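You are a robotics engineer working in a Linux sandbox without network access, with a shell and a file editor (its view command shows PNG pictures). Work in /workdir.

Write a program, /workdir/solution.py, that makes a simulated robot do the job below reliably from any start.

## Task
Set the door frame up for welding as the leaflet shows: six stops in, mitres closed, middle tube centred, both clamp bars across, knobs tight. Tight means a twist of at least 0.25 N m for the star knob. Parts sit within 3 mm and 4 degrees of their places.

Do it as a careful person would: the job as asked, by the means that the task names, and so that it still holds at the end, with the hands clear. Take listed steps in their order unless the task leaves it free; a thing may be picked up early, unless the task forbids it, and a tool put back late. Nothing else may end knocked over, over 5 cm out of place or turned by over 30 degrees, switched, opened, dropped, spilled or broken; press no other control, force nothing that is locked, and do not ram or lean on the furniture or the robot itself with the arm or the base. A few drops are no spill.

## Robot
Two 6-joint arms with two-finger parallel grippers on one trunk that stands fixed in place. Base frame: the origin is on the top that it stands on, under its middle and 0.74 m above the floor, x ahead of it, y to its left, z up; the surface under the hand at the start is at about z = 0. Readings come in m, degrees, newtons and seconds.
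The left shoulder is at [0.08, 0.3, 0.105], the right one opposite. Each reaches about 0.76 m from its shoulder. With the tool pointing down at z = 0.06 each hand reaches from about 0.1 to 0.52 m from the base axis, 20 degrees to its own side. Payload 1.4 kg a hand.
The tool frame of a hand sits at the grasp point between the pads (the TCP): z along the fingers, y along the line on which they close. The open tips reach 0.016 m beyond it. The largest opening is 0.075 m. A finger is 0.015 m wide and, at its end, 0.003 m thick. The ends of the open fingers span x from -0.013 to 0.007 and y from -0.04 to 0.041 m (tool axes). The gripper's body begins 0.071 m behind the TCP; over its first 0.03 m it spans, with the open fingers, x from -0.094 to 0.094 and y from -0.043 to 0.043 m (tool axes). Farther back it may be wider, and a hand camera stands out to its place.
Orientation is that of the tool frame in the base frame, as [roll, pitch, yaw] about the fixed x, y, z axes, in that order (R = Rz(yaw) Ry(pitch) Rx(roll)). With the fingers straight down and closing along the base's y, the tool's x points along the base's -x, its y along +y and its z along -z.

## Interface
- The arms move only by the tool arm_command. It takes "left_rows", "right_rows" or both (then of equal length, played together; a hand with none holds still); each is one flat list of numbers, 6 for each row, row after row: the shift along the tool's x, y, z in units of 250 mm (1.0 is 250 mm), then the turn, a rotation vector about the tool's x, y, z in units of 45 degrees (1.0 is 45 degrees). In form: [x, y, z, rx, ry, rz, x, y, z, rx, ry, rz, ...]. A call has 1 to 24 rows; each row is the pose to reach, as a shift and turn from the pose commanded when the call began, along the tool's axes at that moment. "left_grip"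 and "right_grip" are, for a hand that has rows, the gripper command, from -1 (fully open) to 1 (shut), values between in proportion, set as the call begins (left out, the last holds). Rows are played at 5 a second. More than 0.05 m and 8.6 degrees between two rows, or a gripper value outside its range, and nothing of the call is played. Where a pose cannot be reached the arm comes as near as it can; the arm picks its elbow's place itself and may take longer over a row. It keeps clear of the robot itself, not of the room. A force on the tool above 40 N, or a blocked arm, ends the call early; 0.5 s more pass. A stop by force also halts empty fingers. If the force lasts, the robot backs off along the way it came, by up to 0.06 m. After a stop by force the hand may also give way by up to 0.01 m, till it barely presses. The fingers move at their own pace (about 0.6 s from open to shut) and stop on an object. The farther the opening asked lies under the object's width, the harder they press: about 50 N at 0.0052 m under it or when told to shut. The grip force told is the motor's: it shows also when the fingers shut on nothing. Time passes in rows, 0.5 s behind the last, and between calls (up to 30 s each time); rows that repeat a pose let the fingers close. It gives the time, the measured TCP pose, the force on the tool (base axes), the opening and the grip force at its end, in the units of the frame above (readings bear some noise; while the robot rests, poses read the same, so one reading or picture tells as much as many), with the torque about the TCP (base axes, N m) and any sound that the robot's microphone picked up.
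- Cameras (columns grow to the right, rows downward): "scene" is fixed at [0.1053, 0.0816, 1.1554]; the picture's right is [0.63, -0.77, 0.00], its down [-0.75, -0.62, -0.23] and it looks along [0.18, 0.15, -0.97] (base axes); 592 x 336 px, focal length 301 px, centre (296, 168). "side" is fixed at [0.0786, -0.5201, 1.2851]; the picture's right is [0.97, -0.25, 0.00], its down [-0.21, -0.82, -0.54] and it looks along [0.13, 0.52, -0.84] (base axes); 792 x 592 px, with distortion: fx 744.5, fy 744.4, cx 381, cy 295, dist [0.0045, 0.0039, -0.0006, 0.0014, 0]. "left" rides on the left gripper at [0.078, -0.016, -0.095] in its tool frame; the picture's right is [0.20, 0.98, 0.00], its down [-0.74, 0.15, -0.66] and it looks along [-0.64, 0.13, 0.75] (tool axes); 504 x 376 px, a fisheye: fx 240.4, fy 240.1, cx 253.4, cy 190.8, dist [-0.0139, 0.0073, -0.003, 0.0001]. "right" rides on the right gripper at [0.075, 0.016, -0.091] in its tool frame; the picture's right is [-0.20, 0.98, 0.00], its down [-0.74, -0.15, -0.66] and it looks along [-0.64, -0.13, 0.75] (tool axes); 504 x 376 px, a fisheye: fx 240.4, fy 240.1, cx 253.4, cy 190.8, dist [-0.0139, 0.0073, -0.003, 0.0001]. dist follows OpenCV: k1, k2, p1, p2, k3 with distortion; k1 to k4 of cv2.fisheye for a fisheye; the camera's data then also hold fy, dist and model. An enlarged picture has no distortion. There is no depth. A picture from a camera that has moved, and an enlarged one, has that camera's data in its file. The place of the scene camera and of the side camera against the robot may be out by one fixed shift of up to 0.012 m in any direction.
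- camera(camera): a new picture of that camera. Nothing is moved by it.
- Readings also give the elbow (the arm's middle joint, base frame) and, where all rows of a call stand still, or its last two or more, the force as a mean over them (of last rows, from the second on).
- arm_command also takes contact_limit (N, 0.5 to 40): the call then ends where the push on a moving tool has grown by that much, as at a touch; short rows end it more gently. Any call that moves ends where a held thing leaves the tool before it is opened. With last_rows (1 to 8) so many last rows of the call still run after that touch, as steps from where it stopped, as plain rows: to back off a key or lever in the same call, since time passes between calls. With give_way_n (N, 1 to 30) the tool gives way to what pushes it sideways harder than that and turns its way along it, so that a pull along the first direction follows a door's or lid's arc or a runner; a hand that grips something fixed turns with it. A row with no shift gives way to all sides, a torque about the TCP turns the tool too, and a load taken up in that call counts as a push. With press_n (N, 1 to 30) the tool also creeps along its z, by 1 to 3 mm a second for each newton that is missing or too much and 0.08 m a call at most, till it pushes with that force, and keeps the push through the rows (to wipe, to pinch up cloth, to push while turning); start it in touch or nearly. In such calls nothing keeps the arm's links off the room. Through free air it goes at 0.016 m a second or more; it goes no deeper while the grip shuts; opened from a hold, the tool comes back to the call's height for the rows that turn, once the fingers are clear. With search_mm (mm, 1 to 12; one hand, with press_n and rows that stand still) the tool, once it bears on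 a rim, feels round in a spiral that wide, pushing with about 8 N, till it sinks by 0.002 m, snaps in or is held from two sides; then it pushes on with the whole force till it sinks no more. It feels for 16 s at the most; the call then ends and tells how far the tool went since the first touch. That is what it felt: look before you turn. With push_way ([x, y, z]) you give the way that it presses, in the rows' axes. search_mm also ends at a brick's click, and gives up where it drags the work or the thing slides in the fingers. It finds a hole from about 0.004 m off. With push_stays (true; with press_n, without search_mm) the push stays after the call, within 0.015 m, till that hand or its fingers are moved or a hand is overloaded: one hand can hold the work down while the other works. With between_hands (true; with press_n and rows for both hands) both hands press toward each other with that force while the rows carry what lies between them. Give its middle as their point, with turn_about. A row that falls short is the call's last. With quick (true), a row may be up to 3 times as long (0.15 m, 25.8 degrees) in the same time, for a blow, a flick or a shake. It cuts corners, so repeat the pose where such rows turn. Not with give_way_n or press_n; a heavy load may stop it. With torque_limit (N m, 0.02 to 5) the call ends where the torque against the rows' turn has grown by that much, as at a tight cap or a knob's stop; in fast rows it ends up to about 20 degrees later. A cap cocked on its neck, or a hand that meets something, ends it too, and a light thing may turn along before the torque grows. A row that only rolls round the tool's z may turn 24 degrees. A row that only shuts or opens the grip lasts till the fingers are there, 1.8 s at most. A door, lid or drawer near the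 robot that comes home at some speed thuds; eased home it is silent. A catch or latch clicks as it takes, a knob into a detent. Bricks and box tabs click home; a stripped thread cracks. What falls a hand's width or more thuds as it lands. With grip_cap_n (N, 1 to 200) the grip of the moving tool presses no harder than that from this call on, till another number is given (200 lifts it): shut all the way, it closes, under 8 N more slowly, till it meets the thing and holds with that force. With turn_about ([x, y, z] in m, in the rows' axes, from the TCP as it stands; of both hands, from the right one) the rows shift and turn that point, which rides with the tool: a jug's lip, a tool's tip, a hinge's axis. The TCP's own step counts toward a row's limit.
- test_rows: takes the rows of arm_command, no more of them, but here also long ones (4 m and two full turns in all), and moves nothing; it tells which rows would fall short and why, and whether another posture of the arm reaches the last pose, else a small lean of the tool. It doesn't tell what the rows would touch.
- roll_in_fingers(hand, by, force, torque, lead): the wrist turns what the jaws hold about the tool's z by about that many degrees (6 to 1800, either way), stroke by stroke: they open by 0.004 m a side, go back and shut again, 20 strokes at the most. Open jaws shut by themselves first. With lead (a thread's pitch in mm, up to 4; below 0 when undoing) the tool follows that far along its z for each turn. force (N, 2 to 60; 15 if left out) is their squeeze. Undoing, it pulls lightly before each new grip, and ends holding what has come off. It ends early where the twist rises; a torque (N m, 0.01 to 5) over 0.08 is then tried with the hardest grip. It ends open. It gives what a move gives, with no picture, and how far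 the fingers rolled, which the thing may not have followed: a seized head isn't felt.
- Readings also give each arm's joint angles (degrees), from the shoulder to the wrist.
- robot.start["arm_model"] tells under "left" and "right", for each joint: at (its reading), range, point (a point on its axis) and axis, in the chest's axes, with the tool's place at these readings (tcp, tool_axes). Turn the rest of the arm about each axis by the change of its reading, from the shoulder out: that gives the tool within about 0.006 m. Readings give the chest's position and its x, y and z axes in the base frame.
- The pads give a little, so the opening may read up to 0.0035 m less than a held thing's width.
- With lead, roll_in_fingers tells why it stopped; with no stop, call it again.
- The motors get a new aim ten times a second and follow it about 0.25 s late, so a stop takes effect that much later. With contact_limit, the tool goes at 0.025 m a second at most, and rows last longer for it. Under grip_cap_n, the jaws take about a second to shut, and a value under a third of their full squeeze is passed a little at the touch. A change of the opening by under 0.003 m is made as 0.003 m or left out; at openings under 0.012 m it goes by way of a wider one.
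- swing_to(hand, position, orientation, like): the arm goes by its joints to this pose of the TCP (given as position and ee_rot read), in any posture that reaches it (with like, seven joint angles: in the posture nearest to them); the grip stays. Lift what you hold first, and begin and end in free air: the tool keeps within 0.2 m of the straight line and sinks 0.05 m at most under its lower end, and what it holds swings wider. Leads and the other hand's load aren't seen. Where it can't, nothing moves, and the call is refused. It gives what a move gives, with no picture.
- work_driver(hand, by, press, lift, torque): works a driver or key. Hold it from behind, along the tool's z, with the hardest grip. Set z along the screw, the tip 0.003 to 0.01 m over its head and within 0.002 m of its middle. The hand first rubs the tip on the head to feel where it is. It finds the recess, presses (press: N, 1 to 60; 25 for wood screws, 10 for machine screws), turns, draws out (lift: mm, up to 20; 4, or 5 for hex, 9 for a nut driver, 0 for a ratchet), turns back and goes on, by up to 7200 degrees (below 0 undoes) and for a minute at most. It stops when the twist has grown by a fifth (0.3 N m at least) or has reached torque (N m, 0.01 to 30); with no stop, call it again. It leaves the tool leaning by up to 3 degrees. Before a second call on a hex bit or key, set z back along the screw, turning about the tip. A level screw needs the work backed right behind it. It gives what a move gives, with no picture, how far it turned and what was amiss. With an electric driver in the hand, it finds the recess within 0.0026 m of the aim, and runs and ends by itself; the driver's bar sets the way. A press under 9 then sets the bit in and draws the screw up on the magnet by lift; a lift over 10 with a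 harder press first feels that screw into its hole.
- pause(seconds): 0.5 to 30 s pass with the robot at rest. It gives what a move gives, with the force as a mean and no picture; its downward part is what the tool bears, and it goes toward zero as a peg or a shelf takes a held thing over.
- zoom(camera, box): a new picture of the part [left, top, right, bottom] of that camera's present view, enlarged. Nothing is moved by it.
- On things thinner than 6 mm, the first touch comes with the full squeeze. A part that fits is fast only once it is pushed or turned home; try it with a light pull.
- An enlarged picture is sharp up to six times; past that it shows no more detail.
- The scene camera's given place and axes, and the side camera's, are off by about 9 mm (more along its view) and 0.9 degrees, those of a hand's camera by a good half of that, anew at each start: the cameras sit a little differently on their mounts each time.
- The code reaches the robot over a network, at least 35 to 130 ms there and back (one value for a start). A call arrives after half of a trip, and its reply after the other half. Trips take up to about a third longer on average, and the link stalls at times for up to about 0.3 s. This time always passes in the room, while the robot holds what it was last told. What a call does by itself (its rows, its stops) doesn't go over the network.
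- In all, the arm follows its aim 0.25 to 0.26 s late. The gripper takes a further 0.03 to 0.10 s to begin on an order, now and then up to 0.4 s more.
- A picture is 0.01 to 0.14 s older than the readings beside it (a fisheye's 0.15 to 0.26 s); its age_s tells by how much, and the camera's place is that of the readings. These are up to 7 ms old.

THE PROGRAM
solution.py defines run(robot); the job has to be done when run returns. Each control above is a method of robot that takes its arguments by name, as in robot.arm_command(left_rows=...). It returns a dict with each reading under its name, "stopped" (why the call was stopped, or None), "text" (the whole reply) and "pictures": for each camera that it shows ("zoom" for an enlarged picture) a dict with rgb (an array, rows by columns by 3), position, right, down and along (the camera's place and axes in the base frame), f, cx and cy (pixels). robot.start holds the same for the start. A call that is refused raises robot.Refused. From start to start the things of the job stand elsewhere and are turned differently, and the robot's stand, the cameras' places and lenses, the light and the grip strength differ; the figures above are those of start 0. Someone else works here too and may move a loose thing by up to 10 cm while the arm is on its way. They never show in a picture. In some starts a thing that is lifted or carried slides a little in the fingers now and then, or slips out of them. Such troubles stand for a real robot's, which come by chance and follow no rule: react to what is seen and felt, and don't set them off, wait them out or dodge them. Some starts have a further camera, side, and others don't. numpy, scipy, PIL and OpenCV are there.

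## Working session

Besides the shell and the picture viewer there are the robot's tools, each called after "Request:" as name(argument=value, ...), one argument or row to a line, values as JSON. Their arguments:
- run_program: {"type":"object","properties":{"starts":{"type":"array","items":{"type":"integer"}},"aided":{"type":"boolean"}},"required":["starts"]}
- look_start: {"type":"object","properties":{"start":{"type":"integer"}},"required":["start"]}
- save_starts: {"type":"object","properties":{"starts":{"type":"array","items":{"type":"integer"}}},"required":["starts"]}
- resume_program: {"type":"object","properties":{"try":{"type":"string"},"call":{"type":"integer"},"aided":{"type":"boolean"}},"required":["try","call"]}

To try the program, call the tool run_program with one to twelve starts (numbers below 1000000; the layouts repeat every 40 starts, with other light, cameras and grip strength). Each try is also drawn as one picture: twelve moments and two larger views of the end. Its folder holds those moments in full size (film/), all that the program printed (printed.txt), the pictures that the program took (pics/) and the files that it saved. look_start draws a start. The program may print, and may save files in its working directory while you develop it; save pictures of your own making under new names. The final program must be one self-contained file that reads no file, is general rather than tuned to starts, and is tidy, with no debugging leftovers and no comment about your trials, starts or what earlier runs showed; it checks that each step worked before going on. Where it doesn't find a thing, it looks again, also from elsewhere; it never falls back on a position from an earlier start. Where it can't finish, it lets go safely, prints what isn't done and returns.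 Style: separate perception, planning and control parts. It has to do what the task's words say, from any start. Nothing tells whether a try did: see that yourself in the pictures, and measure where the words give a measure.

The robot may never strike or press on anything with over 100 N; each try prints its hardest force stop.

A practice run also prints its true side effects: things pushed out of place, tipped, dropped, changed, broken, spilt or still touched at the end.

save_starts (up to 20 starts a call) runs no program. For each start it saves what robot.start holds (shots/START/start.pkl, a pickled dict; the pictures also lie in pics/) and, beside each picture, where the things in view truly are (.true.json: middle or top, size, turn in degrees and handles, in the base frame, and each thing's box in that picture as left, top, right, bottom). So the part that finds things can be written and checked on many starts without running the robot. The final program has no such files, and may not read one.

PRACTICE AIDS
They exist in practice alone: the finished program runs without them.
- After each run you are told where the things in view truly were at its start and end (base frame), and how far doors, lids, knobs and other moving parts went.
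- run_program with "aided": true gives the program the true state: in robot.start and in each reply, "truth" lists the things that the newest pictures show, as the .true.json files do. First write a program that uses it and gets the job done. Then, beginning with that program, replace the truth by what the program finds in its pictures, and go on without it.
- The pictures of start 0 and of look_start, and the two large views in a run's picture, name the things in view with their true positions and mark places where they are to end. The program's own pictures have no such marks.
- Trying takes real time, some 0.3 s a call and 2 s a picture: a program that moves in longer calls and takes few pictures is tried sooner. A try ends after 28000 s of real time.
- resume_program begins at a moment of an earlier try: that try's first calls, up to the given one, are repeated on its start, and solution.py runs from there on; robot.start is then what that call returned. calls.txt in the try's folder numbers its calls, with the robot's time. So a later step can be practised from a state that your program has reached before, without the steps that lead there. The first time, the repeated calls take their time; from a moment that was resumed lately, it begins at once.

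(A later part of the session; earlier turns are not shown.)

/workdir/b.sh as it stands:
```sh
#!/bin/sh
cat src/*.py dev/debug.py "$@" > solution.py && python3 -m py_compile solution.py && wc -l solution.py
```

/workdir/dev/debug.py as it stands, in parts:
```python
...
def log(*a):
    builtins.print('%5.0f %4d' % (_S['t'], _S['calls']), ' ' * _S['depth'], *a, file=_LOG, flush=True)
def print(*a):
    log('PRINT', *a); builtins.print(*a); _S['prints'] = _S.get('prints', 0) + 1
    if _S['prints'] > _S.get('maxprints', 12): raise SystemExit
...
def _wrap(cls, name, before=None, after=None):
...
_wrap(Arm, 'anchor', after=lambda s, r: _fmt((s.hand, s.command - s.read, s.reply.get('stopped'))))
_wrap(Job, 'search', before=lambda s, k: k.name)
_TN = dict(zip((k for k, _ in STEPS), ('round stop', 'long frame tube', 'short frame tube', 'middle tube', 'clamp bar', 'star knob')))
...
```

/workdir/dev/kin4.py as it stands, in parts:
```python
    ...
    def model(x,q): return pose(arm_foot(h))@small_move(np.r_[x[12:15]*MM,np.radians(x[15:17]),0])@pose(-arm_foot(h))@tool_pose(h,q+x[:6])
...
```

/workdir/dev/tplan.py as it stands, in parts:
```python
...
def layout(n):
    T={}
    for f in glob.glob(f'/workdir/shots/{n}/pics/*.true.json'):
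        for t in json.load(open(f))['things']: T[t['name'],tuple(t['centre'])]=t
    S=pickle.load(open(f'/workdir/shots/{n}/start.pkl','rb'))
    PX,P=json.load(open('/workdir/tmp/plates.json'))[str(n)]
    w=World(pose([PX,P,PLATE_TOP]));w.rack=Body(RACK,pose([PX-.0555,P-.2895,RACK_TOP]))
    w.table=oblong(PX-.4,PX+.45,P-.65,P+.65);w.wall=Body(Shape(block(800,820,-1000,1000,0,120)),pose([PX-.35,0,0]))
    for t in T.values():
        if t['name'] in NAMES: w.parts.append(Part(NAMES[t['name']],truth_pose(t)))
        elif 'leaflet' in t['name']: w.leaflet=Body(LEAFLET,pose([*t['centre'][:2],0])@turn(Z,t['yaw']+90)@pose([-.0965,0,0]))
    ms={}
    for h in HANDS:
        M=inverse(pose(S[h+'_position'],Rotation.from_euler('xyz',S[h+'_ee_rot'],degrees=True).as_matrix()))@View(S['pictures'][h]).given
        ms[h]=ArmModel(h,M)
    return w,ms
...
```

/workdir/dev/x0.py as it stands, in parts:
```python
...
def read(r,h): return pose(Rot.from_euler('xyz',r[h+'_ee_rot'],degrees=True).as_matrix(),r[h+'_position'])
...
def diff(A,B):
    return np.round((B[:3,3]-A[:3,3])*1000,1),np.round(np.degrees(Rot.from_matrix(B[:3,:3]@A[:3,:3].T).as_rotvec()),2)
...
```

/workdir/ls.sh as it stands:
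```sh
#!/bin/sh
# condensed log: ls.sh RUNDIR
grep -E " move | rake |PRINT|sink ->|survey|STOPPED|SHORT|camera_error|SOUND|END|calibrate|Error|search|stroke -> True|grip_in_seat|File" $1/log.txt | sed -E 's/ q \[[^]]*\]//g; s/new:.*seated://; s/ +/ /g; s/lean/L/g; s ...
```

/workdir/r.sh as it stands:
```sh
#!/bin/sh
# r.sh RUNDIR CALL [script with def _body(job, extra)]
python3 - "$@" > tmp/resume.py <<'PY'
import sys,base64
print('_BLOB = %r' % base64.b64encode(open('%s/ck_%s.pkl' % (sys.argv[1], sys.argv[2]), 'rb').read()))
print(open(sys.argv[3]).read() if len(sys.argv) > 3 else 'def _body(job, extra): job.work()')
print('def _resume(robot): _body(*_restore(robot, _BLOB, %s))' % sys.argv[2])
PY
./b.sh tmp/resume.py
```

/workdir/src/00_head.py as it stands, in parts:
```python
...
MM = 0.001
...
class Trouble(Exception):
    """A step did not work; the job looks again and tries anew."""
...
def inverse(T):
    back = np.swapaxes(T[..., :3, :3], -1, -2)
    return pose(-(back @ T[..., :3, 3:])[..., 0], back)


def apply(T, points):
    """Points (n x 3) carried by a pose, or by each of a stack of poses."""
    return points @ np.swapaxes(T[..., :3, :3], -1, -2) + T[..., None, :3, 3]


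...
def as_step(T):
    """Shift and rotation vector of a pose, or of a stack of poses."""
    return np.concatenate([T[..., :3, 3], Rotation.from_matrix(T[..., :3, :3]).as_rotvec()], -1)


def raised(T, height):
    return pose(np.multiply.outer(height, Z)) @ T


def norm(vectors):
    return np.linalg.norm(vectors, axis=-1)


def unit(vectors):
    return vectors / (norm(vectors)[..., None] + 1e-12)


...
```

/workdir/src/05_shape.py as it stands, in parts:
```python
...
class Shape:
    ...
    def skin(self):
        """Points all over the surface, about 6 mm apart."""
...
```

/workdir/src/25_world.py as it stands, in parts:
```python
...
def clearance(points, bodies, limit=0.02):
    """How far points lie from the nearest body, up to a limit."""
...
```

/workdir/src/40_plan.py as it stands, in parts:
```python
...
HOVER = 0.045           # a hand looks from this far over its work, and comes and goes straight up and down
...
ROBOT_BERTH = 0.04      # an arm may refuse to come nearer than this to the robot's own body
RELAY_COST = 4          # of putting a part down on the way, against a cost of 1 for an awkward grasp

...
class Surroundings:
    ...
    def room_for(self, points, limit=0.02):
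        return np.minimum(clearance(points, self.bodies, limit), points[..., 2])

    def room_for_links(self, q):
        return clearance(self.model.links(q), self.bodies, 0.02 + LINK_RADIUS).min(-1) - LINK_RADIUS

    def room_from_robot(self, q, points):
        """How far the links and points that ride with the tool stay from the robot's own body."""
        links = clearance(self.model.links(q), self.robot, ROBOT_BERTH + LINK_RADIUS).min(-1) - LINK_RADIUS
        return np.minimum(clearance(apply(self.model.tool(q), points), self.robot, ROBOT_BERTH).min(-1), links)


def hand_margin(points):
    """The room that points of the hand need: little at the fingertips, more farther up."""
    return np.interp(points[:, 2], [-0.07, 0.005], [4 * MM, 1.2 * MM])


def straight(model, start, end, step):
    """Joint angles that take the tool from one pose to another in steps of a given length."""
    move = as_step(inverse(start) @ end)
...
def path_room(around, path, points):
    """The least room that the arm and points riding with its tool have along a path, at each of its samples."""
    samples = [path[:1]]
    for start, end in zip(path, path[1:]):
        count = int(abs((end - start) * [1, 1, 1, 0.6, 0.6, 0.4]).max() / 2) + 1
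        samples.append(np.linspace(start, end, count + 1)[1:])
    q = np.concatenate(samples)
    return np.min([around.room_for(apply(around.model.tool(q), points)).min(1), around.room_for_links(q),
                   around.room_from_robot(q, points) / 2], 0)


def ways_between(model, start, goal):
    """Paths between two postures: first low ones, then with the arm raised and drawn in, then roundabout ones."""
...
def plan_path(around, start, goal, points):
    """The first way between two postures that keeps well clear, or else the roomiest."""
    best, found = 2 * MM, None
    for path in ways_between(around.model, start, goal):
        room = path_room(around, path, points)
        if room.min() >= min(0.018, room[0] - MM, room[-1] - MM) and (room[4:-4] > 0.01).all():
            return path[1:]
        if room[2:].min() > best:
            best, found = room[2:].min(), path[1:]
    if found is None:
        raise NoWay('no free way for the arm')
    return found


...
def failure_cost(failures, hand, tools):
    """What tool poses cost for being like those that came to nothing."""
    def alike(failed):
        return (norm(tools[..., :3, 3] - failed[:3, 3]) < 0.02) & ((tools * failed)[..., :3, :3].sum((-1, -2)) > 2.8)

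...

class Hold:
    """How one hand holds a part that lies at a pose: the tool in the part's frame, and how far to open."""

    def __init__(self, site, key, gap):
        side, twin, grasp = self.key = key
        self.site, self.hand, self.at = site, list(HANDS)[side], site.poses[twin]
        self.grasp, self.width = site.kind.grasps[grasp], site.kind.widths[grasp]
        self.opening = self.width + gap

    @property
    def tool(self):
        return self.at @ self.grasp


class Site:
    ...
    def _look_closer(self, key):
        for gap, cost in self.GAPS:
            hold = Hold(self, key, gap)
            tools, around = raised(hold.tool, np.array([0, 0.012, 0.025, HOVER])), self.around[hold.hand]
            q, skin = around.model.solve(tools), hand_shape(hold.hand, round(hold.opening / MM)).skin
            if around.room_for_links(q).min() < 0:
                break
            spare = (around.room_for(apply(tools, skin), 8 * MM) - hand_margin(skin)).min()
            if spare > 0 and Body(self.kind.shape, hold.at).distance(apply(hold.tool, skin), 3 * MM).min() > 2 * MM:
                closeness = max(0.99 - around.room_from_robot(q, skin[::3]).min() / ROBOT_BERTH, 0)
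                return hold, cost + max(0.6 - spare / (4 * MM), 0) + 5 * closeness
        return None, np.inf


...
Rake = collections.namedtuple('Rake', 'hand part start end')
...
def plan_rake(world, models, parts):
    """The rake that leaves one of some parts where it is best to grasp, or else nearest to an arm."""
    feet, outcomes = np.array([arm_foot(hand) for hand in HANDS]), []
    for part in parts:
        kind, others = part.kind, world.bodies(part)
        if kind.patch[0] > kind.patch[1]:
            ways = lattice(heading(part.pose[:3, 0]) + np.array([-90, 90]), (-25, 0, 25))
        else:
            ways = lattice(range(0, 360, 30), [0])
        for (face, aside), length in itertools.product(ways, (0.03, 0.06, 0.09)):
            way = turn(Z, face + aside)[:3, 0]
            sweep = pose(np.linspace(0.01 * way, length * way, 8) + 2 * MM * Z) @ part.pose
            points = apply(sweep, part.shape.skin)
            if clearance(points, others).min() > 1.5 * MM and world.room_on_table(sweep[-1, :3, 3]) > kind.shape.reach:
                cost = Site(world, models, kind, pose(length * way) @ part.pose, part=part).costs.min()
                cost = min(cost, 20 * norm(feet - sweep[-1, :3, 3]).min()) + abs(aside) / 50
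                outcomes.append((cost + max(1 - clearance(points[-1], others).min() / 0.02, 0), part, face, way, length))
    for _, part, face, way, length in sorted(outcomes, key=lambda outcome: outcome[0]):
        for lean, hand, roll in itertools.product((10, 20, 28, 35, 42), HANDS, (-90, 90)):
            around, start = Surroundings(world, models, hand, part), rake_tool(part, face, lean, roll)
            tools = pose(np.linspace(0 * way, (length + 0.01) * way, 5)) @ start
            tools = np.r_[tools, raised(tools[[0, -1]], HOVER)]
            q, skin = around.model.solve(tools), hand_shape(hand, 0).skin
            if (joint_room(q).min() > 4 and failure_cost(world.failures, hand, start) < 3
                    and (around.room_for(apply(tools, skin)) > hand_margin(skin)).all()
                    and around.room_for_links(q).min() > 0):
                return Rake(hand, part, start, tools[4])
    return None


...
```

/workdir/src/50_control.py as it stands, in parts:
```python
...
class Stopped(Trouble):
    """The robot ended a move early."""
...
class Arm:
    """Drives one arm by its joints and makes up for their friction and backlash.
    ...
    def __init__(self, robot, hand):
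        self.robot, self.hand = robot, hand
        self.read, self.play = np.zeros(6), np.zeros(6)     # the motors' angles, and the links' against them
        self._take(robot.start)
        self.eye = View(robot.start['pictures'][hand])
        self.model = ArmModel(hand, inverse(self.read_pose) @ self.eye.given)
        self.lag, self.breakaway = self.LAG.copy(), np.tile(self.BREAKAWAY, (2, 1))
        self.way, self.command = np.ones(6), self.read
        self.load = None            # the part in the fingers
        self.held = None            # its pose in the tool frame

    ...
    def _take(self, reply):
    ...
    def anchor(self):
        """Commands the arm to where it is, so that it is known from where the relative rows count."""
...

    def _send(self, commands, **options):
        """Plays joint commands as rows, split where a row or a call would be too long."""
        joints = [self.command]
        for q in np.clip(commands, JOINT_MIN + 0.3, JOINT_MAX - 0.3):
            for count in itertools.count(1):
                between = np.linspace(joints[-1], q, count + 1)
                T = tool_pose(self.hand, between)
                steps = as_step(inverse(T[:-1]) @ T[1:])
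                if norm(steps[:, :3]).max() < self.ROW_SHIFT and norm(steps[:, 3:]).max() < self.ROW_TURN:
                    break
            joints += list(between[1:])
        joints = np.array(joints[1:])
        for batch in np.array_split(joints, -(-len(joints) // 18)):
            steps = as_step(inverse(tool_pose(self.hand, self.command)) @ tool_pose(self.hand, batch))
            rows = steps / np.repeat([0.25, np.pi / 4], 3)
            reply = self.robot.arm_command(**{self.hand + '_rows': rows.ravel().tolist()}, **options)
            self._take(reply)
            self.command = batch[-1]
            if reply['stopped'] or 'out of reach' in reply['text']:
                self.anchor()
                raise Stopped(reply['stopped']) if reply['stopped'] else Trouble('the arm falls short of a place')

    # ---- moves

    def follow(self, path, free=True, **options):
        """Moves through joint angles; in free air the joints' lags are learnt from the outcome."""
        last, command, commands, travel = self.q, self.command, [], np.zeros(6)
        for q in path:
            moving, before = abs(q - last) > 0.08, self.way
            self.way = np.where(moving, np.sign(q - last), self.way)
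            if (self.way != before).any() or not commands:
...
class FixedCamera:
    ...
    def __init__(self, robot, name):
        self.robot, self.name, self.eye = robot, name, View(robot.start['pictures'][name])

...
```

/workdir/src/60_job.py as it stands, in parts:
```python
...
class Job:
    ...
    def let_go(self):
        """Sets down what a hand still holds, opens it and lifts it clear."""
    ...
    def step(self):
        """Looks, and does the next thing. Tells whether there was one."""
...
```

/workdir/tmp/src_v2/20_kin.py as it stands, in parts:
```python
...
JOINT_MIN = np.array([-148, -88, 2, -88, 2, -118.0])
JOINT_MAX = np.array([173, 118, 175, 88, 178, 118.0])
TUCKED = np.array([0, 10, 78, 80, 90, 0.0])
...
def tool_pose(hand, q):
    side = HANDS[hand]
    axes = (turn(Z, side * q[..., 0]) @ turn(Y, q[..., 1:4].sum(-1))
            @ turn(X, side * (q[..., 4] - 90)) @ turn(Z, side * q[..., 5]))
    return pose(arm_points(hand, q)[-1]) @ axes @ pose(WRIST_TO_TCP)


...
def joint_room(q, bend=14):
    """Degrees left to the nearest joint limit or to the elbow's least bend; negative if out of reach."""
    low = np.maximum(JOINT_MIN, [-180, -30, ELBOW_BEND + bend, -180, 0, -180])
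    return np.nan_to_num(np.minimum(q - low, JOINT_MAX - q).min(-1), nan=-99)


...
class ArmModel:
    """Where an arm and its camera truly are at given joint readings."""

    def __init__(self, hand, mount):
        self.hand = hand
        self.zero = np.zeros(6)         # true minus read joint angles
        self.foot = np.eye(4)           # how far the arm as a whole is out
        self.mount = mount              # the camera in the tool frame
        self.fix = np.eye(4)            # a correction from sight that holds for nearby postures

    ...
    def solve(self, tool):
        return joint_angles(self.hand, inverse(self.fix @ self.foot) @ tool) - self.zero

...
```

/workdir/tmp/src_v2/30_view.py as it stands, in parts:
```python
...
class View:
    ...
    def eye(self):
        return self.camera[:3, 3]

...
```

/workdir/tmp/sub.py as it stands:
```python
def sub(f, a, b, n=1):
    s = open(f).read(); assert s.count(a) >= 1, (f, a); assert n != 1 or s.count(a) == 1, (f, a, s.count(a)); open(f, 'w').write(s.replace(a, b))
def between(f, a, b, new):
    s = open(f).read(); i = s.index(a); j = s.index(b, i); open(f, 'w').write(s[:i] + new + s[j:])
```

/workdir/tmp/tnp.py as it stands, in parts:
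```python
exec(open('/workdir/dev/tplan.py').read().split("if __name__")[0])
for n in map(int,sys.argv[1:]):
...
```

```bash
cd /workdir && cp -r src tmp/src_v3 && python3 - <<'EOF'
exec(open('tmp/sub.py').read())
f='src/50_control.py'
between(f,"    def _send(self, commands, **options):","    # ---- moves",'''    def _rows(self, commands):
        steps = as_step(inverse(tool_pose(self.hand, self.command)) @ tool_pose(self.hand, commands))
        return {self.hand + '_rows': (steps / np.repeat([0.25, np.pi / 4], 3)).ravel().tolist()}

    def _send(self, commands, **options):
        """Plays joint commands as rows, split where a row or a call would be too long."""
        joints = [self.command]
        for q in np.clip(commands, JOINT_MIN + 0.3, JOINT_MAX - 0.3):
            for count in itertools.count(1):
                between = np.linspace(joints[-1], q, count + 1)
                T = tool_pose(self.hand, between)
                steps = as_step(inverse(T[:-1]) @ T[1:])
                if norm(steps[:, :3]).max() < self.ROW_SHIFT and norm(steps[:, 3:]).max() < self.ROW_TURN:
                    break
            joints += list(between[1:])
        joints = np.array(joints[1:])
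        for batch in np.array_split(joints, -(-len(joints) // 18)):
            reply = self.robot.arm_command(**self._rows(batch), **options)
            self._take(reply)
            self.command = batch[-1]
            if reply['stopped'] or 'out of reach' in reply['text']:
                self.anchor()
            if reply['stopped']:
                raise Stopped(reply['stopped'])
            if 'would meet' in reply['text']:
                raise Trouble('the robot is in its own way')

    def permits(self, path):
        """Asks the robot, without moving, whether it would let the arm go through some postures."""
        legs = np.diff(np.r_[[self.q], path], axis=0)
        lengths = abs(legs).max(1) + 1e-6
        counts = 1 + (lengths / lengths.sum() * (24 - len(legs))).astype(int)
        commands = np.concatenate([np.linspace(end - leg, end, count + 1)[1:] + np.clip(4 * leg, *1.3 * self.LAG)
                                   for end, leg, count in zip(path, legs, counts)])
        try:
            reply = self.robot.test_rows(**self._rows(np.clip(commands, JOINT_MIN + 1, JOINT_MAX - 1)))
        except self.robot.Refused:
            return True
        return 'would meet' not in reply['text']

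''')
sub(f,"ArmModel(hand, inverse(self.read_pose) @ self.eye.given)","ArmModel(hand, inverse(self.read_pose) @ self.eye.given, self.permits)")
f='src/20_kin.py'
sub(f,"""    def __init__(self, hand, mount):
        self.hand = hand
""","""    def __init__(self, hand, mount, permits):
        self.hand = hand
        self.permits = permits          # tells whether the robot lets the arm go through some postures
""")
sub('dev/tplan.py',"ArmModel(h,M)","ArmModel(h,M,lambda path:True)")
EOF
cat > tmp/o1.py <<'EOF'
def _body(job, extra):
    w = job.world; rng = np.random.default_rng(0)
    tr = job.robot._r.test_rows
    for hand, arm in job.arms.items():
        log(hand, arm.q, arm.width)
        for az, roll in ((0, 0), (60, 100), (60, -100), (120, 110), (120, -110), (-90, 0)):
            q = np.array([az, 25, 75, 80, 90, roll])
            path = np.array([np.r_[arm.q[0], TUCKED[1:]], np.r_[az, TUCKED[1:]], q])
            texts = []
            class R:
                Refused = job.robot.Refused
                def test_rows(self, **k):
                    try: r = tr(**k)
                    except job.robot.Refused as e: texts.append('REFUSED ' + str(e)); raise
                    texts.append(r['text'] + ' n=%d' % (len(k[hand + '_rows']) // 6)); return r
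            arm.robot = R(); t0 = time.time()
            log(az, roll, arm.permits(path), texts, '%.2f' % (time.time() - t0))
        arm.robot = job.robot
EOF
ls runs/030_start4/ck_* runs/030_start31/ck_* | tr '\n' ' '; ./r.sh runs/030_start4 365 tmp/o1.py; head -40 runs/030_start4/log.txt | cut -c1-400 | grep -E "survey|get_ready"; ./ls.sh runs/030_start4 300| head -24
```

```text
runs/030_start31/ck_108.pkl runs/030_start31/ck_159.pkl runs/030_start31/ck_211.pkl runs/030_start31/ck_256.pkl runs/030_start31/ck_296.pkl runs/030_start31/ck_337.pkl runs/030_start31/ck_378.pkl runs/030_start31/ck_473.pkl runs/030_start31/ck_512.pkl runs/030_start31/ck_544.pkl runs/030_start31/ck_607.pkl runs/030_start31/ck_643.pkl runs/030_start31/ck_703.pkl runs/030_start31/ck_768.pkl runs/030_start31/ck_791.pkl runs/030_start31/ck_814.pkl runs/030_start31/ck_837.pkl runs/030_start31/ck_860.pkl runs/030_start31/ck_883.pkl runs/030_start31/ck_906.pkl runs/030_start31/ck_929.pkl runs/030_start4/ck_109.pkl runs/030_start4/ck_131.pkl runs/030_start4/ck_181.pkl runs/030_start4/ck_231.pkl runs/030_start4/ck_267.pkl runs/030_start4/ck_318.pkl runs/030_start4/ck_365.pkl runs/030_start4/ck_386.pkl runs/030_start4/ck_407.pkl runs/030_start4/ck_428.pkl runs/030_start4/ck_451.pkl runs/030_start4/ck_472.pkl runs/030_start4/ck_495.pkl runs/030_start4/ck_516.pkl 2329 solution.py
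  117   65  get_ready -> [0.34 0.25 0.02]  n=0
  130  109  survey -> n=15 new: stop[113,104,20] stop[183,204,20] stop[166,-80,20] stop[114,-73,20] stop[207,-26,20] stop[497,-123,21] longt[439,581,10] longt[382,564,10] short[328,532,10] short[95,510,10] middl[301,706,10] clamp[583,-73,6] clamp[459,-50,6] stark[409,24,14] stark[327,-122,14] seated: 
  177  131  survey -> n=15 new: longt[381,564,10] short[95,511,10] middl[301,705,10] stop[94,179,12] seated: 
  244  181  survey -> n=15 new:  seated: 
 26 19 camera_error -> [ 14.4 -45.75 -0. ]
 68 40 calibrate left 10 0.48 [-0.31 -0.22 -0.1 3.06 0.5 -0.14] [ 3.44 0.58 -3.83]
 117 65 calibrate right 10 0.46 [ 0.78 0.5 0.37 1.43 3.09 -2.48] [-2. 8.09 -0.51]
 130 109 survey -> n=15 
 130 109 move left stop  [183. 204. 20.] L 0 ==> left stop E4 at [418. 179. 30.] L 0
 165 114 PRINT Looking again: a stop is not where it was seen.
 177 131 survey -> n=15 
 177 131 move left stop  [113. 104. 20.] L 0 ==> left stop E4 at [418. 179. 30.] L 0
 232 165 sink -> True
 244 181 survey -> n=15 
 244 181 move left stop  [207. -26. 20.] L 0 ==> left stop B1 at [267. 328. 30.] L 0
 295 215 sink -> True
 308 231 survey -> n=15 
 308 231 move left stop  [166. -80. 20.] L 0 ==> left stop E1 at [268. 178. 30.] L 0
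 346 251 sink -> True
 358 267 survey -> n=15 
 358 267 move left stop  [114. -73. 20.] L 0 ==> left stop B4 at [417. 329. 30.] L 0
 411 302 sink -> True
 423 318 survey -> n=15 
 423 318 move right stop  [ 497. -123. 21.] L 5 ==> right stop F2 at [318. 129. 30.] L 5
 469 348 sink -> True
 485 365 survey -> n=15 
 485 365 move left stop  [ 94. 179. 12.] L 35 ==> left stop A3 at [367. 379. 30.] L 55
 510 369 SHORT left hand out of reach, approached as far as the arm can row 12 (row 12: the arm would meet the robot's body; short by 0.014 m and 5.0 degrees)
```

Request:
resume_program(
  try="030_start4",
  call=365,
)

```text
start 4: the program ran to its end; ended at 487 s after 12 calls; force stops 0; side effects: none; picture: runs/031_start4/film.png
truly, at the start (base frame, m): round stop middle [0.172, -0.084, 0.021], turned 127.0 degrees; round stop middle [0.213, -0.029, 0.021], turned 98.0 degrees; round stop middle [0.12, -0.076, 0.021], turned -158.0 degrees; round stop middle [0.12, 0.101, 0.021], turned -88.0 degrees; round stop middle [0.191, 0.201, 0.021], turned 158.0 degrees; round stop middle [0.502, -0.127, 0.021], turned -100.0 degrees; long frame tube middle [0.448, 0.577, 0.01], turned 86.0 degrees; long frame tube middle [0.39, 0.56, 0.01], turned -90.0 degrees; short frame tube middle [0.336, 0.529, 0.01], turned -87.0 degrees; short frame tube middle [0.103, 0.508, 0.01], turned -105.0 degrees; middle tube middle [0.311, 0.703, 0.01], turned 170.0 degrees; clamp bar middle [0.588, -0.078, 0.006], turned 17.0 degrees; clamp bar middle [0.464, -0.054, 0.006], turned -88.0 degrees; star knob middle [0.332, -0.126, 0.015], turned -35.0 degrees; star knob middle [0.415, 0.02, 0.015], turned -38.0 degrees; door frame leaflet middle [0.615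, 0.29, 0.133], turned -100.0 degrees
truly, at the end (base frame, m): round stop middle [0.275, 0.175, 0.03], turned -68.0 degrees; round stop middle [0.275, 0.325, 0.03], turned 53.0 degrees; round stop middle [0.425, 0.325, 0.03], turned -54.0 degrees; round stop middle [0.425, 0.175, 0.03], turned -13.0 degrees; round stop middle [0.102, 0.176, 0.012], turned 106.0 degrees; round stop middle [0.325, 0.125, 0.03], turned -53.0 degrees; long frame tube middle [0.448, 0.577, 0.01], turned 86.0 degrees; long frame tube middle [0.39, 0.56, 0.01], turned -90.0 degrees; short frame tube middle [0.336, 0.529, 0.01], turned -87.0 degrees; short frame tube middle [0.103, 0.508, 0.01], turned -105.0 degrees; middle tube middle [0.311, 0.703, 0.01], turned 170.0 degrees; clamp bar middle [0.588, -0.078, 0.006], turned 17.0 degrees; clamp bar middle [0.464, -0.054, 0.006], turned -88.0 degrees; star knob middle [0.332, -0.126, 0.015], turned -35.0 degrees; star knob middle [0.415, 0.02, 0.015], turned -38.0 degrees
```

```bash
cd /workdir && cat runs/031_start4/log.txt | cut -c1-420
```

```text
  486  365  left [-143.19   34.79   50.35   84.68   89.98   -0.04] 0.0398
  486  365  0 0 True ['every row is in reach n=23'] 0.08
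  486  365  60 100 True ['left hand would fall short: row 14, 17 (row 14: joint 4 at its end (1 is at the shoulder); short by 0.067 m and 268.0 degrees; another posture of the arm reaches the last pose) n=22'] 0.34
  486  365  60 -100 True ['left hand would fall short: row 14 (row 14: joint 4 at its end (1 is at the shoulder); short by 0.067 m and 268.0 degrees; another posture of the arm reaches the last pose) n=22'] 0.19
  486  365  120 110 True ['left hand would fall short: row 12, 15, 16, 17, 18, 19, 20, 21, 22 (row 12: joint 4 at its end (1 is at the shoulder); short by 0.081 m and 267.0 degrees; no clear posture reaches the last pose from here; it does with the tool turned by [-30.0, 5.0, 0.0] degrees about the base axes) n=22'] 1.12
  486  365  120 -110 True ['left hand would fall short: row 12, 15, 16, 17, 18, 19, 20, 21, 22 (row 12: joint 4 at its end (1 is at the shoulder); short by 0.081 m and 267.0 degrees; no clear posture reaches the last pose from here; it does with the tool turned by [-23.0, -19.0, 0.0] degrees about the base axes) n=22'] 0.48
  486  365  -90 0 True ['every row is in reach n=23'] 0.09
  486  365  right [-143.35   32.46   49.32   86.13   89.64   -0.27] 0.0398
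  486  365  0 0 True ['every row is in reach n=23'] 0.10
  486  365  60 100 True ['right hand would fall short: row 14, 17 (row 14: joint 4 at its end (1 is at the shoulder); short by 0.069 m and 275.0 degrees; another posture of the arm reaches the last pose) n=22'] 0.43
  486  365  60 -100 True ['right hand would fall short: row 14 (row 14: joint 4 at its end (1 is at the shoulder); short by 0.069 m and 275.0 degrees; another posture of the arm reaches the last pose) n=22'] 0.22
  486  365  120 110 True ['right hand would fall short: row 12, 15, 16, 17, 18, 19, 20, 21, 22 (row 12: joint 4 at its end (1 is at the shoulder); short by 0.082 m and 270.0 degrees; no clear posture reaches the last pose from here; it does with the tool turned by [30.0, 5.0, 0.0] degrees about the base axes) n=22'] 1.16
  486  365  120 -110 True ['right hand would fall short: row 12, 15, 16, 17, 18, 19, 20, 21, 22 (row 12: joint 4 at its end (1 is at the shoulder); short by 0.082 m and 270.0 degrees; no clear posture reaches the last pose from here; it does with the tool turned by [30.0, 3.0, 0.0] degrees about the base axes) n=22'] 0.49
  486  365  -90 0 True ['every row is in reach n=23'] 0.07
  486  365  END real 5 cpu 1
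```

```bash
cd /workdir && python3 - <<'EOF'
exec(open('tmp/sub.py').read())
f='src/50_control.py'
sub(f,'''tool_pose(self.hand, commands))
        return''','''tool_pose(self.hand, commands))
        for before, rotation in zip(steps[:, 3:], steps[1:, 3:]):
            if norm(rotation - before) > np.pi:     # keeps the turns counting on past half a circle
                rotation -= 2 * np.pi * unit(rotation)
        return''')
f='src/40_plan.py'
sub(f,'''        return np.minimum(clearance(apply(self.model.tool(q), points), self.robot, ROBOT_BERTH).min(-1), links)
''','''        return np.minimum(clearance(apply(self.model.tool(q), points), self.robot, ROBOT_BERTH).min(-1), links)

    def permits_work(self, q, points):
        """Whether the robot lets the arm come down to the first of some postures and go through them all."""
        if self.room_from_robot(q, points).min() > 0.99 * ROBOT_BERTH:
            return True
        tucked = np.r_[min(q[0, 0], 30), TUCKED[1:]]
        high = self.model.solve(raised(self.model.tool(q[0]), HOVER))
        return self.model.permits([tucked, high if joint_room(high) > 0 else q[0], *q, q[-1] + WIGGLE, q[-1] - WIGGLE])
''')
sub(f,'''RELAY_COST = 4 ''','''WIGGLE = np.array([0.3, 0, 0, 0.3, 0.3, 0])     # degrees that the joints swing to and fro as they settle
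RELAY_COST = 4 ''')
sub(f,'''    return np.min([around.room_for(apply(around.model.tool(q), points)).min(1), around.room_for_links(q),
                   around.room_from_robot(q, points) / 2], 0)
''','''    room = np.minimum(around.room_for(apply(around.model.tool(q), points)).min(1), around.room_for_links(q))
    return room, around.room_from_robot(q, points)
''')
sub(f,'''"""The least room that the arm and points riding with its tool have along a path, at each of its samples."""''','''"""The room that the arm and points riding with its tool have along a path: from all things, and from the robot."""''')
between(f,"    for path in ways_between(around.model, start, goal):","    if found is None:\n        raise NoWay",'''    for path in ways_between(around.model, start, goal):
        room, berth = path_room(around, path, points)
        room = np.minimum(room, berth / 2)
        clear = room.min() >= min(0.018, room[0] - MM, room[-1] - MM) and (room[4:-4] > 0.01).all()
        if (clear or room[2:].min() > best) and (berth.min() > 0.99 * ROBOT_BERTH or around.model.permits(path[1:])):
            best, found = room[2:].min(), path[1:]
            if clear:
                break
''')
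between(f,"    def alike(failed):","class Hold:",'''    def likeness(failed):
        steps = as_step((inverse(failed) @ tools).reshape(-1, 4, 4)).reshape(*tools.shape[:-2], 6)
        return np.maximum(1 - norm(steps / np.repeat([0.04, 0.7], 3)), 0)

    return 2 * sum(likeness(failed) for name, failed in failures if name == hand)


''')
sub(f,'''            tools, around = raised(hold.tool, np.array([0, 0.012, 0.025, HOVER])), self.around[hold.hand]''','''            tools, around = raised(hold.tool, np.array([HOVER, 0.025, 0.012, 0])), self.around[hold.hand]''')
sub(f,'''                closeness = max(0.99 - around.room_from_robot(q, skin[::3]).min() / ROBOT_BERTH, 0)
                return hold, cost + max(0.6 - spare / (4 * MM), 0) + 5 * closeness
''','''                if not around.permits_work(q, skin[::3]):
                    break
                closeness = max(0.99 - around.room_from_robot(q, skin[::3]).min() / ROBOT_BERTH, 0)
                return hold, cost + max(0.6 - spare / (4 * MM), 0) + 3 * closeness
''')
sub(f,'''            tools = np.r_[tools, raised(tools[[0, -1]], HOVER)]
''','''            tools = np.r_[[raised(start, HOVER)], tools, [raised(tools[-1], HOVER)]]
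''')
sub(f,'''                    and around.room_for_links(q).min() > 0):
                return Rake(hand, part, start, tools[4])''','''                    and around.room_for_links(q).min() > 0 and around.permits_work(q, skin[::3])):
                return Rake(hand, part, start, tools[-2])''')
f='dev/debug.py'
sub(f,"_wrap(Job, 'search',","""def _permits(self, path, f=Arm.permits):
    r = f(self, path); c = _S.setdefault('perm', [0, 0]); c[int(r)] += 1; return r
Arm.permits = _permits
_pn = plan_next
def plan_next(*a):
    _S['perm'] = [0, 0]; t0 = time.process_time(); r = _pn(*a)
    if sum(_S['perm']) or time.process_time() - t0 > 3: log('planned, search refused/ok', _S['perm'], 'cpu %.0f' % (time.process_time() - t0))
    return r
_wrap(Job, 'search',""")
EOF
cat > tmp/o2.py <<'EOF'
def _body(job, extra):
    job.world.failures.clear()
    n = len([p for p in job.world.parts if p.seat])
    for _ in range(6):
        try:
            if not job.step(): log('NOTHING'); break
        except Trouble as t:
            print(t); job.let_go()
        if len([p for p in job.world.parts if p.seat]) > n: break
EOF
./r.sh runs/030_start4 365 tmp/o2.py
```

```text
2345 solution.py
```

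Request:
resume_program(
  try="030_start4",
  call=365,
)

```text
start 4: the program ran to its end; ended at 688 s after 490 calls; force stops 0; side effects: none; picture: runs/032_start4/film.png
truly, at the start (base frame, m): round stop middle [0.172, -0.084, 0.021], turned 127.0 degrees; round stop middle [0.213, -0.029, 0.021], turned 98.0 degrees; round stop middle [0.12, -0.076, 0.021], turned -158.0 degrees; round stop middle [0.12, 0.101, 0.021], turned -88.0 degrees; round stop middle [0.191, 0.201, 0.021], turned 158.0 degrees; round stop middle [0.502, -0.127, 0.021], turned -100.0 degrees; long frame tube middle [0.448, 0.577, 0.01], turned 86.0 degrees; long frame tube middle [0.39, 0.56, 0.01], turned -90.0 degrees; short frame tube middle [0.336, 0.529, 0.01], turned -87.0 degrees; short frame tube middle [0.103, 0.508, 0.01], turned -105.0 degrees; middle tube middle [0.311, 0.703, 0.01], turned 170.0 degrees; clamp bar middle [0.588, -0.078, 0.006], turned 17.0 degrees; clamp bar middle [0.464, -0.054, 0.006], turned -88.0 degrees; star knob middle [0.332, -0.126, 0.015], turned -35.0 degrees; star knob middle [0.415, 0.02, 0.015], turned -38.0 degrees; door frame leaflet middle [0.615, 0.29, 0.133], turned -100.0 degrees
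truly, at the end (base frame, m): round stop middle [0.275, 0.175, 0.03], turned -68.0 degrees; round stop middle [0.275, 0.325, 0.03], turned 53.0 degrees; round stop middle [0.425, 0.325, 0.03], turned -54.0 degrees; round stop middle [0.425, 0.175, 0.03], turned -13.0 degrees; round stop middle [0.375, 0.375, 0.03], turned -86.0 degrees; round stop middle [0.325, 0.125, 0.03], turned -53.0 degrees; long frame tube middle [0.448, 0.577, 0.01], turned 86.0 degrees; long frame tube middle [0.39, 0.56, 0.01], turned -90.0 degrees; short frame tube middle [0.336, 0.529, 0.01], turned -87.0 degrees; short frame tube middle [0.103, 0.508, 0.01], turned -105.0 degrees; middle tube middle [0.311, 0.703, 0.01], turned 170.0 degrees; clamp bar middle [0.588, -0.078, 0.006], turned 17.0 degrees; clamp bar middle [0.464, -0.054, 0.006], turned -88.0 degrees; star knob middle [0.332, -0.126, 0.015], turned -35.0 degrees; star knob middle [0.415, 0.02, 0.015], turned -38.0 degrees; door frame leaflet middle [0.615, 0.29, 0.133], turned -100.0 degrees
the robot is in its own way
```

```bash
cd /workdir && cat runs/032_start4/log.txt | cut -c1-260 | head -70; ./r.sh runs/030_start31 768 tmp/o2.py
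```

```text
  486  376   seats s71/100 s76/100 s78/100 s72/100 s76/100
  486  376  survey -> n=15 new: longt[439,581,10] longt[381,564,10] short[328,532,10] short[95,511,10] middl[301,705,10] clamp[583,-73,6] clamp[459,-50,6] stark[409,24,14] stark[327,-122,14] stop[94,179,12] seated: 
  486  487  planned, search refused/ok [78, 33] cpu 7
  486  487  rake left stop [111. 210.  19.] [ 91. 175.  19.]
  502  488   set_opening -> 0.0 w 0.0
  513  493   fit#1 stop share 0.72 moved [-1.9 -3.3  2.8  0.   0.  -3.9]
  514  494   move_to -> err [ 0.   1.3  0.6  0.  -0.1  0.2] F [1.2, 0.2, 2.2]
  514  494   settle -> True err [ 0.   1.3  0.6  0.  -0.1  0.2] F [1.2, 0.2, 2.2]
  516  495   move_to -> err [-0.9  1.1  0.7 -0.  -0.2  0.3] F [1.1, 0.2, 0.9]
  516  495   settle -> True err [-0.9  1.1  0.7 -0.  -0.2  0.3] F [1.1, 0.2, 0.9]
  518  496   move_to -> err [ 2.7  1.7  2.3  0.6 -0.6 -0. ] F [1.3, 1.9, -0.1]
  520  497   move_to -> err [ 0.   0.5  0.1  0.1 -0.2 -0.5] F [0.0, -2.5, -0.8]
  533  502   anchor -> left [ 0.01  0.05 -0.09  0.03 -0.12 -0.08] None
  533  514   seats s71/100 s74/100 s78/100 s0/0 s72/100 s77/100
  533  514  survey -> n=15 new: stop[81,165,12] seated: 
  533  627  planned, search refused/ok [49, 64] cpu 6
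  533  627  move left stop None at [ 81. 165.  12.] lean 5 gap 16 q [ 64. -21. 147.  55.  85.  60.] ==> left stop None at [200. 600.  12.] lean 5 gap 16 q [-72.  25.  99.  57.  86.  48.]
  549  628   set_opening -> 40.0 w 40.0
  559  632   fit#2 stop share 0.67 moved [-1.5 -4.   3.1  0.   0.   0.3]
  561  633   move_to -> err [ 0.7  0.1  1.   0.1 -0.3 -0. ] F [1.9, 0.8, 1.9]
  561  633   settle -> True err [ 0.7  0.1  1.   0.1 -0.3 -0. ] F [1.9, 0.8, 1.9]
  562  634    SHORT left hand out of reach, approached as far as the arm can row 3 (row 3: the arm would meet the robot's body; short by 0.005 m and 0.0 degrees)
  563  635    anchor -> left [ 0.18  0.08 -0.1   0.05 -0.09  0.18] None
  563  635  PRINT the robot is in its own way
  576  640   anchor -> left [-0.    0.09 -0.14  0.05  0.1  -0.  ] None
  576  651   seats s72/100 s74/100 s78/100 s72/100 s76/100
  576  651  survey -> n=15 new:  seated: 
  576  785  planned, search refused/ok [86, 48] cpu 8
  576  785  move left stop None at [ 81. 165.  12.] lean 15 gap 16 q [102. -10. 139.  63.  87. -82.] ==> left stop None at [200. 600.  12.] lean 0 gap 16 q [-74.  18. 106.  53.  89.  76.]
  593  786   set_opening -> 40.0 w 40.0
  605  792   fit#3 stop share 0.67 moved [-1.2 -3.8  4.7  0.  -0.  -0.2]
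  607  793   move_to -> err [ 1.3 -1.2 -0.7  0.1 -0.4 -0.1] F [2.1, -0.4, 2.3]
  607  793   settle -> True err [ 1.3 -1.2 -0.7  0.1 -0.4 -0.1] F [2.1, -0.4, 2.3]
  608  794   move_to -> err [ 0.5 -0.6 -0.9 -0.1 -0.3 -0.1] F [0.4, 0.4, 1.3]
  608  794   settle -> True err [ 0.5 -0.6 -0.9 -0.1 -0.3 -0.1] F [0.4, 0.4, 1.3]
  610  795   set_opening -> 0.0 w 23.0
  624  802   fit#4 stop share 0.71 moved [-0.9  1.4 -0.3  0.8  1.3  0.1]
  626  803   move_to -> err [ 0.4 -0.6 -1.2  0.1  0.8 -0.5] F [0.8, 0.0, 0.0]
  626  803   settle -> True err [ 0.4 -0.6 -1.2  0.1  0.8 -0.5] F [0.8, 0.0, 0.0]
  628  804   move_to -> err [ 0.4 -0.   7.8  0.1 -0.1 -0.7] F [-0.8, 1.3, 9.4]
  629  805   set_opening -> 40.0 w 39.8
  637  809   anchor -> left [-0.06  0.19 -0.33  0.24  0.09 -0.06] None
  637  820   seats s72/100 s73/100 s78/100 s72/100 s77/100
  637  820  survey -> n=15 new: stop[202,595,12] seated: 
  637  820  move left stop None at [202. 595.  12.] lean 35 gap 16 q [-88.  34.  98.  64.  59.  57.] ==> left stop A3 at [367. 379.  30.] lean 55 gap 16 q [ -36.   15.  115.   57.   35. -101.]
  641  821   set_opening -> 40.0 w 39.8
  646  824   fit#5 stop share 0.70 moved [-2.6  1.3  3.1  0.   0.  -0.5]
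  648  825   move_to -> err [ 0.9  0.3 -0.3  0.4 -0.1 -0.2] F [0.5, -0.1, 1.3]
  648  825   settle -> True err [ 0.9  0.3 -0.3  0.4 -0.1 -0.2] F [0.5, -0.1, 1.3]
  650  826   move_to -> err [ 0.7  0.7 -0.5 -0.1 -0.1 -0.2] F [0.2, 1.0, 1.3]
  650  826   settle -> True err [ 0.7  0.7 -0.5 -0.1 -0.1 -0.2] F [0.2, 1.0, 1.3]
  651  827   set_opening -> 0.0 w 23.0
  661  831   fit#6 stop share 0.77 moved [-0.5 -0.5  0.3 -0.   0.5  0. ]
  661  832   fit#7 plate share 0.77 moved [-2.4  1.  -1.3  0.7  0.3 -0.2]
  661  832   sink 
  664  833    move_to -> err [-0.1  1.1 -1.   0.4 -0.1 -0.1] F [-0.4, 0.9, 0.1]
  675  843      fit#8 plate share 0.78 moved [-0.   0.4 -0.4 -0.1 -0.  -0. ]
  680  848      fit#9 plate share 0.76 moved [ 0.3  0.4 -0.2  0.1 -0.   0. ]
  681  850      fit#10 plate share 0.76 moved [ 0.4  0.1 -0.2  0.   0.   0.1]
  682  852      fit#11 plate share 0.76 moved [-0.5 -0.1  0.1 -0.  -0.1 -0.1]
  682  852     settle -> True err [ 0.1  0.1  0.   0.3 -0.2  0.3] F [1.1, 0.6, -0.9]
  682  852    guide -> 
  685  853    move_to -> err [-0.2  0.1  3.7  0.   0.1 -0.1] F [-1.8, 0.0, 4.7]
  685  853   sink -> True
  686  854   set_opening -> 40.0 w 39.8
  688  855  END real 149 cpu 37
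2345 solution.py
```

Request:
resume_program(
  try="030_start31",
  call=768,
)

```text
start 31: the program ran to its end; ended at 939 s after 15 calls; force stops 0; side effects: none; picture: runs/033_start31/film.png
truly, at the start (base frame, m): round stop middle [0.163, 0.026, 0.021], turned 130.0 degrees; round stop middle [0.204, 0.194, 0.021], turned 46.0 degrees; round stop middle [0.114, 0.144, 0.021], turned -125.0 degrees; round stop middle [0.189, -0.166, 0.021], turned 104.0 degrees; round stop middle [0.238, -0.137, 0.021], turned -87.0 degrees; round stop middle [0.451, -0.035, 0.021], turned 157.0 degrees; long frame tube middle [0.478, 0.662, 0.01], turned -109.0 degrees; long frame tube middle [0.38, 0.562, 0.01], turned -85.0 degrees; short frame tube middle [0.317, 0.548, 0.01], turned -97.0 degrees; short frame tube middle [0.108, 0.474, 0.01], turned 122.0 degrees; middle tube middle [0.187, 0.282, 0.01], turned -35.0 degrees; clamp bar middle [0.594, 0.017, 0.006], turned -151.0 degrees; clamp bar middle [0.518, 0.164, 0.006], turned 8.0 degrees; star knob middle [0.379, -0.027, 0.015], turned 91.0 degrees; star knob middle [0.464, -0.149, 0.015], turned -154.0 degrees; door frame leaflet middle [0.672, 0.325, 0.133], turned -89.0 degrees
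truly, at the end (base frame, m): round stop middle [0.425, 0.175, 0.03], turned 160.0 degrees; round stop middle [0.275, 0.325, 0.03], turned 0.0 degrees; round stop middle [0.325, 0.125, 0.03], turned -5.0 degrees; round stop middle [0.425, 0.325, 0.03], turned 30.0 degrees; round stop middle [0.275, 0.175, 0.03], turned 94.0 degrees; round stop middle [0.375, 0.375, 0.03], turned 53.0 degrees; long frame tube middle [0.297, 0.25, 0.034], turned -90.0 degrees; long frame tube middle [0.403, 0.25, 0.034], turned 90.0 degrees; short frame tube middle [0.35, 0.351, 0.034], turned 180.0 degrees; short frame tube middle [0.351, 0.147, 0.034], turned 0.0 degrees; middle tube middle [0.187, 0.282, 0.01], turned -35.0 degrees; clamp bar middle [0.594, 0.017, 0.006], turned -151.0 degrees; clamp bar middle [0.518, 0.164, 0.006], turned 8.0 degrees; star knob middle [0.379, -0.027, 0.015], turned 91.0 degrees; star knob middle [0.464, -0.149, 0.015], turned -154.0 degrees
```

```bash
cd /workdir && cat runs/033_start31/log.txt | cut -c1-300 | head; ./ls.sh runs/030_start31 200 | sed -n 20,48p
```

```text
  934  780   seats s72/100 s72/100 s71/100 s67/100 s65/100 s67/100 l78/100 l78/100 s83/100 s81/100
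  934  780  survey -> n=15 new: middl[195,273,10] clamp[526,154,6] clamp[602,5,6] stark[386,-37,14] stark[471,-160,14] seated: lon(-52.5 -0.3 0.2|0.7) lon(53.3 0.2 -0.1|0.6) sho(-0.0 -102.3 0.7|1.1) sho(-0.6 101.5 -0.3|0.8)
  934  783  planned, search refused/ok [3, 0] cpu 2
  934  783  NOTHING
  934  783  END real 8 cpu 6
 445 337 move left stop  [458. -45. 21.] L 10 ==> left stop A3 at [384. 365. 30.] L 10
 489 361 sink -> True
 500 378 survey -> n=15 
 500 378 move left long tube  [390. 551. 10.] L 0 ==> left long tube row 4 at [411. 240. 34.] L 0
 595 454 sink -> True
 610 473 survey -> n=15 lon(53.2 3.9 0.1|3.9)
 610 473 move left long tube  [411. 244. 34.] L 0 ==> left long tube row 4 at [411. 240. 34.] L 0
 610 473 grip_in_seat 
 652 512 survey -> n=15 lon(53.1 0.5 0.1|0.7)
 652 512 move left long tube  [488. 651. 10.] L 30 ==> left long tube  [500. 340. 10.] L 30
 692 544 survey -> n=15 lon(53.1 0.5 0.2|0.7)
 692 544 move left long tube  [498. 341. 10.] L 0 ==> left long tube row 1 at [305. 241. 34.] L 0
 748 588 sink -> True
 763 607 survey -> n=15 lon(-49.5 4.0 -1.4|6.9) lon(53.1 0.5 0.1|0.7)
 763 607 move left long tube  [309. 245. 34.] L 0 ==> left long tube row 1 at [305. 241. 34.] L 0
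 763 607 grip_in_seat 
 804 643 survey -> n=15 lon(-52.4 0.3 -0.1|0.7) lon(53.1 0.5 0.1|0.7)
 804 643 move left short tube  [117. 466. 10.] L 0 ==> left short tube column F at [358. 139. 34.] L 0
 852 686 sink -> True
 865 703 survey -> n=15 lon(-52.4 -0.1 -0.0|0.6) lon(53.0 0.2 0.1|0.4) sho(-0.1 -102.3 0.6|1.0)
 865 703 move left short tube  [327. 538. 10.] L 10 ==> left short tube column A at [359. 342. 34.] L 10
 920 751 sink -> True
 932 768 survey -> n=15 lon(-52.5 -0.3 0.2|0.7) lon(53.3 0.3 -0.1|0.7) sho(-0.1 -102.3 0.7|1.1) sho(-0.6 101.5 -0.3|0.8)
 932 768 move left middle tube  [195. 273. 10.] L 10 ==> left middle tube  [500. 280. 10.] L 10
 946 774 SHORT left hand out of reach, approached as far as the arm can row 3 (row 3: the arm would meet the robot's body; short by 0.007 m and 0.0 degrees)
 947 775 PRINT Looking again: the arm falls short of a place.
 958 791 survey -> n=15 lon(-52.5 -0.3 0.2|0.7) lon(53.3 0.3 -0.1|0.7) sho(-0.0 -102.3 0.7|1.1) sho(-0.7 101.5 -0.3|0.8)
 958 791 move left middle tube  [195. 273. 10.] L 10 ==> left middle tube  [500. 280. 10.] L 10
 972 797 SHORT left hand out of reach, approached as far as the arm can row 3 (row 3: the arm would meet the robot's body; short by 0.004 m and 1.0 degrees)
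```

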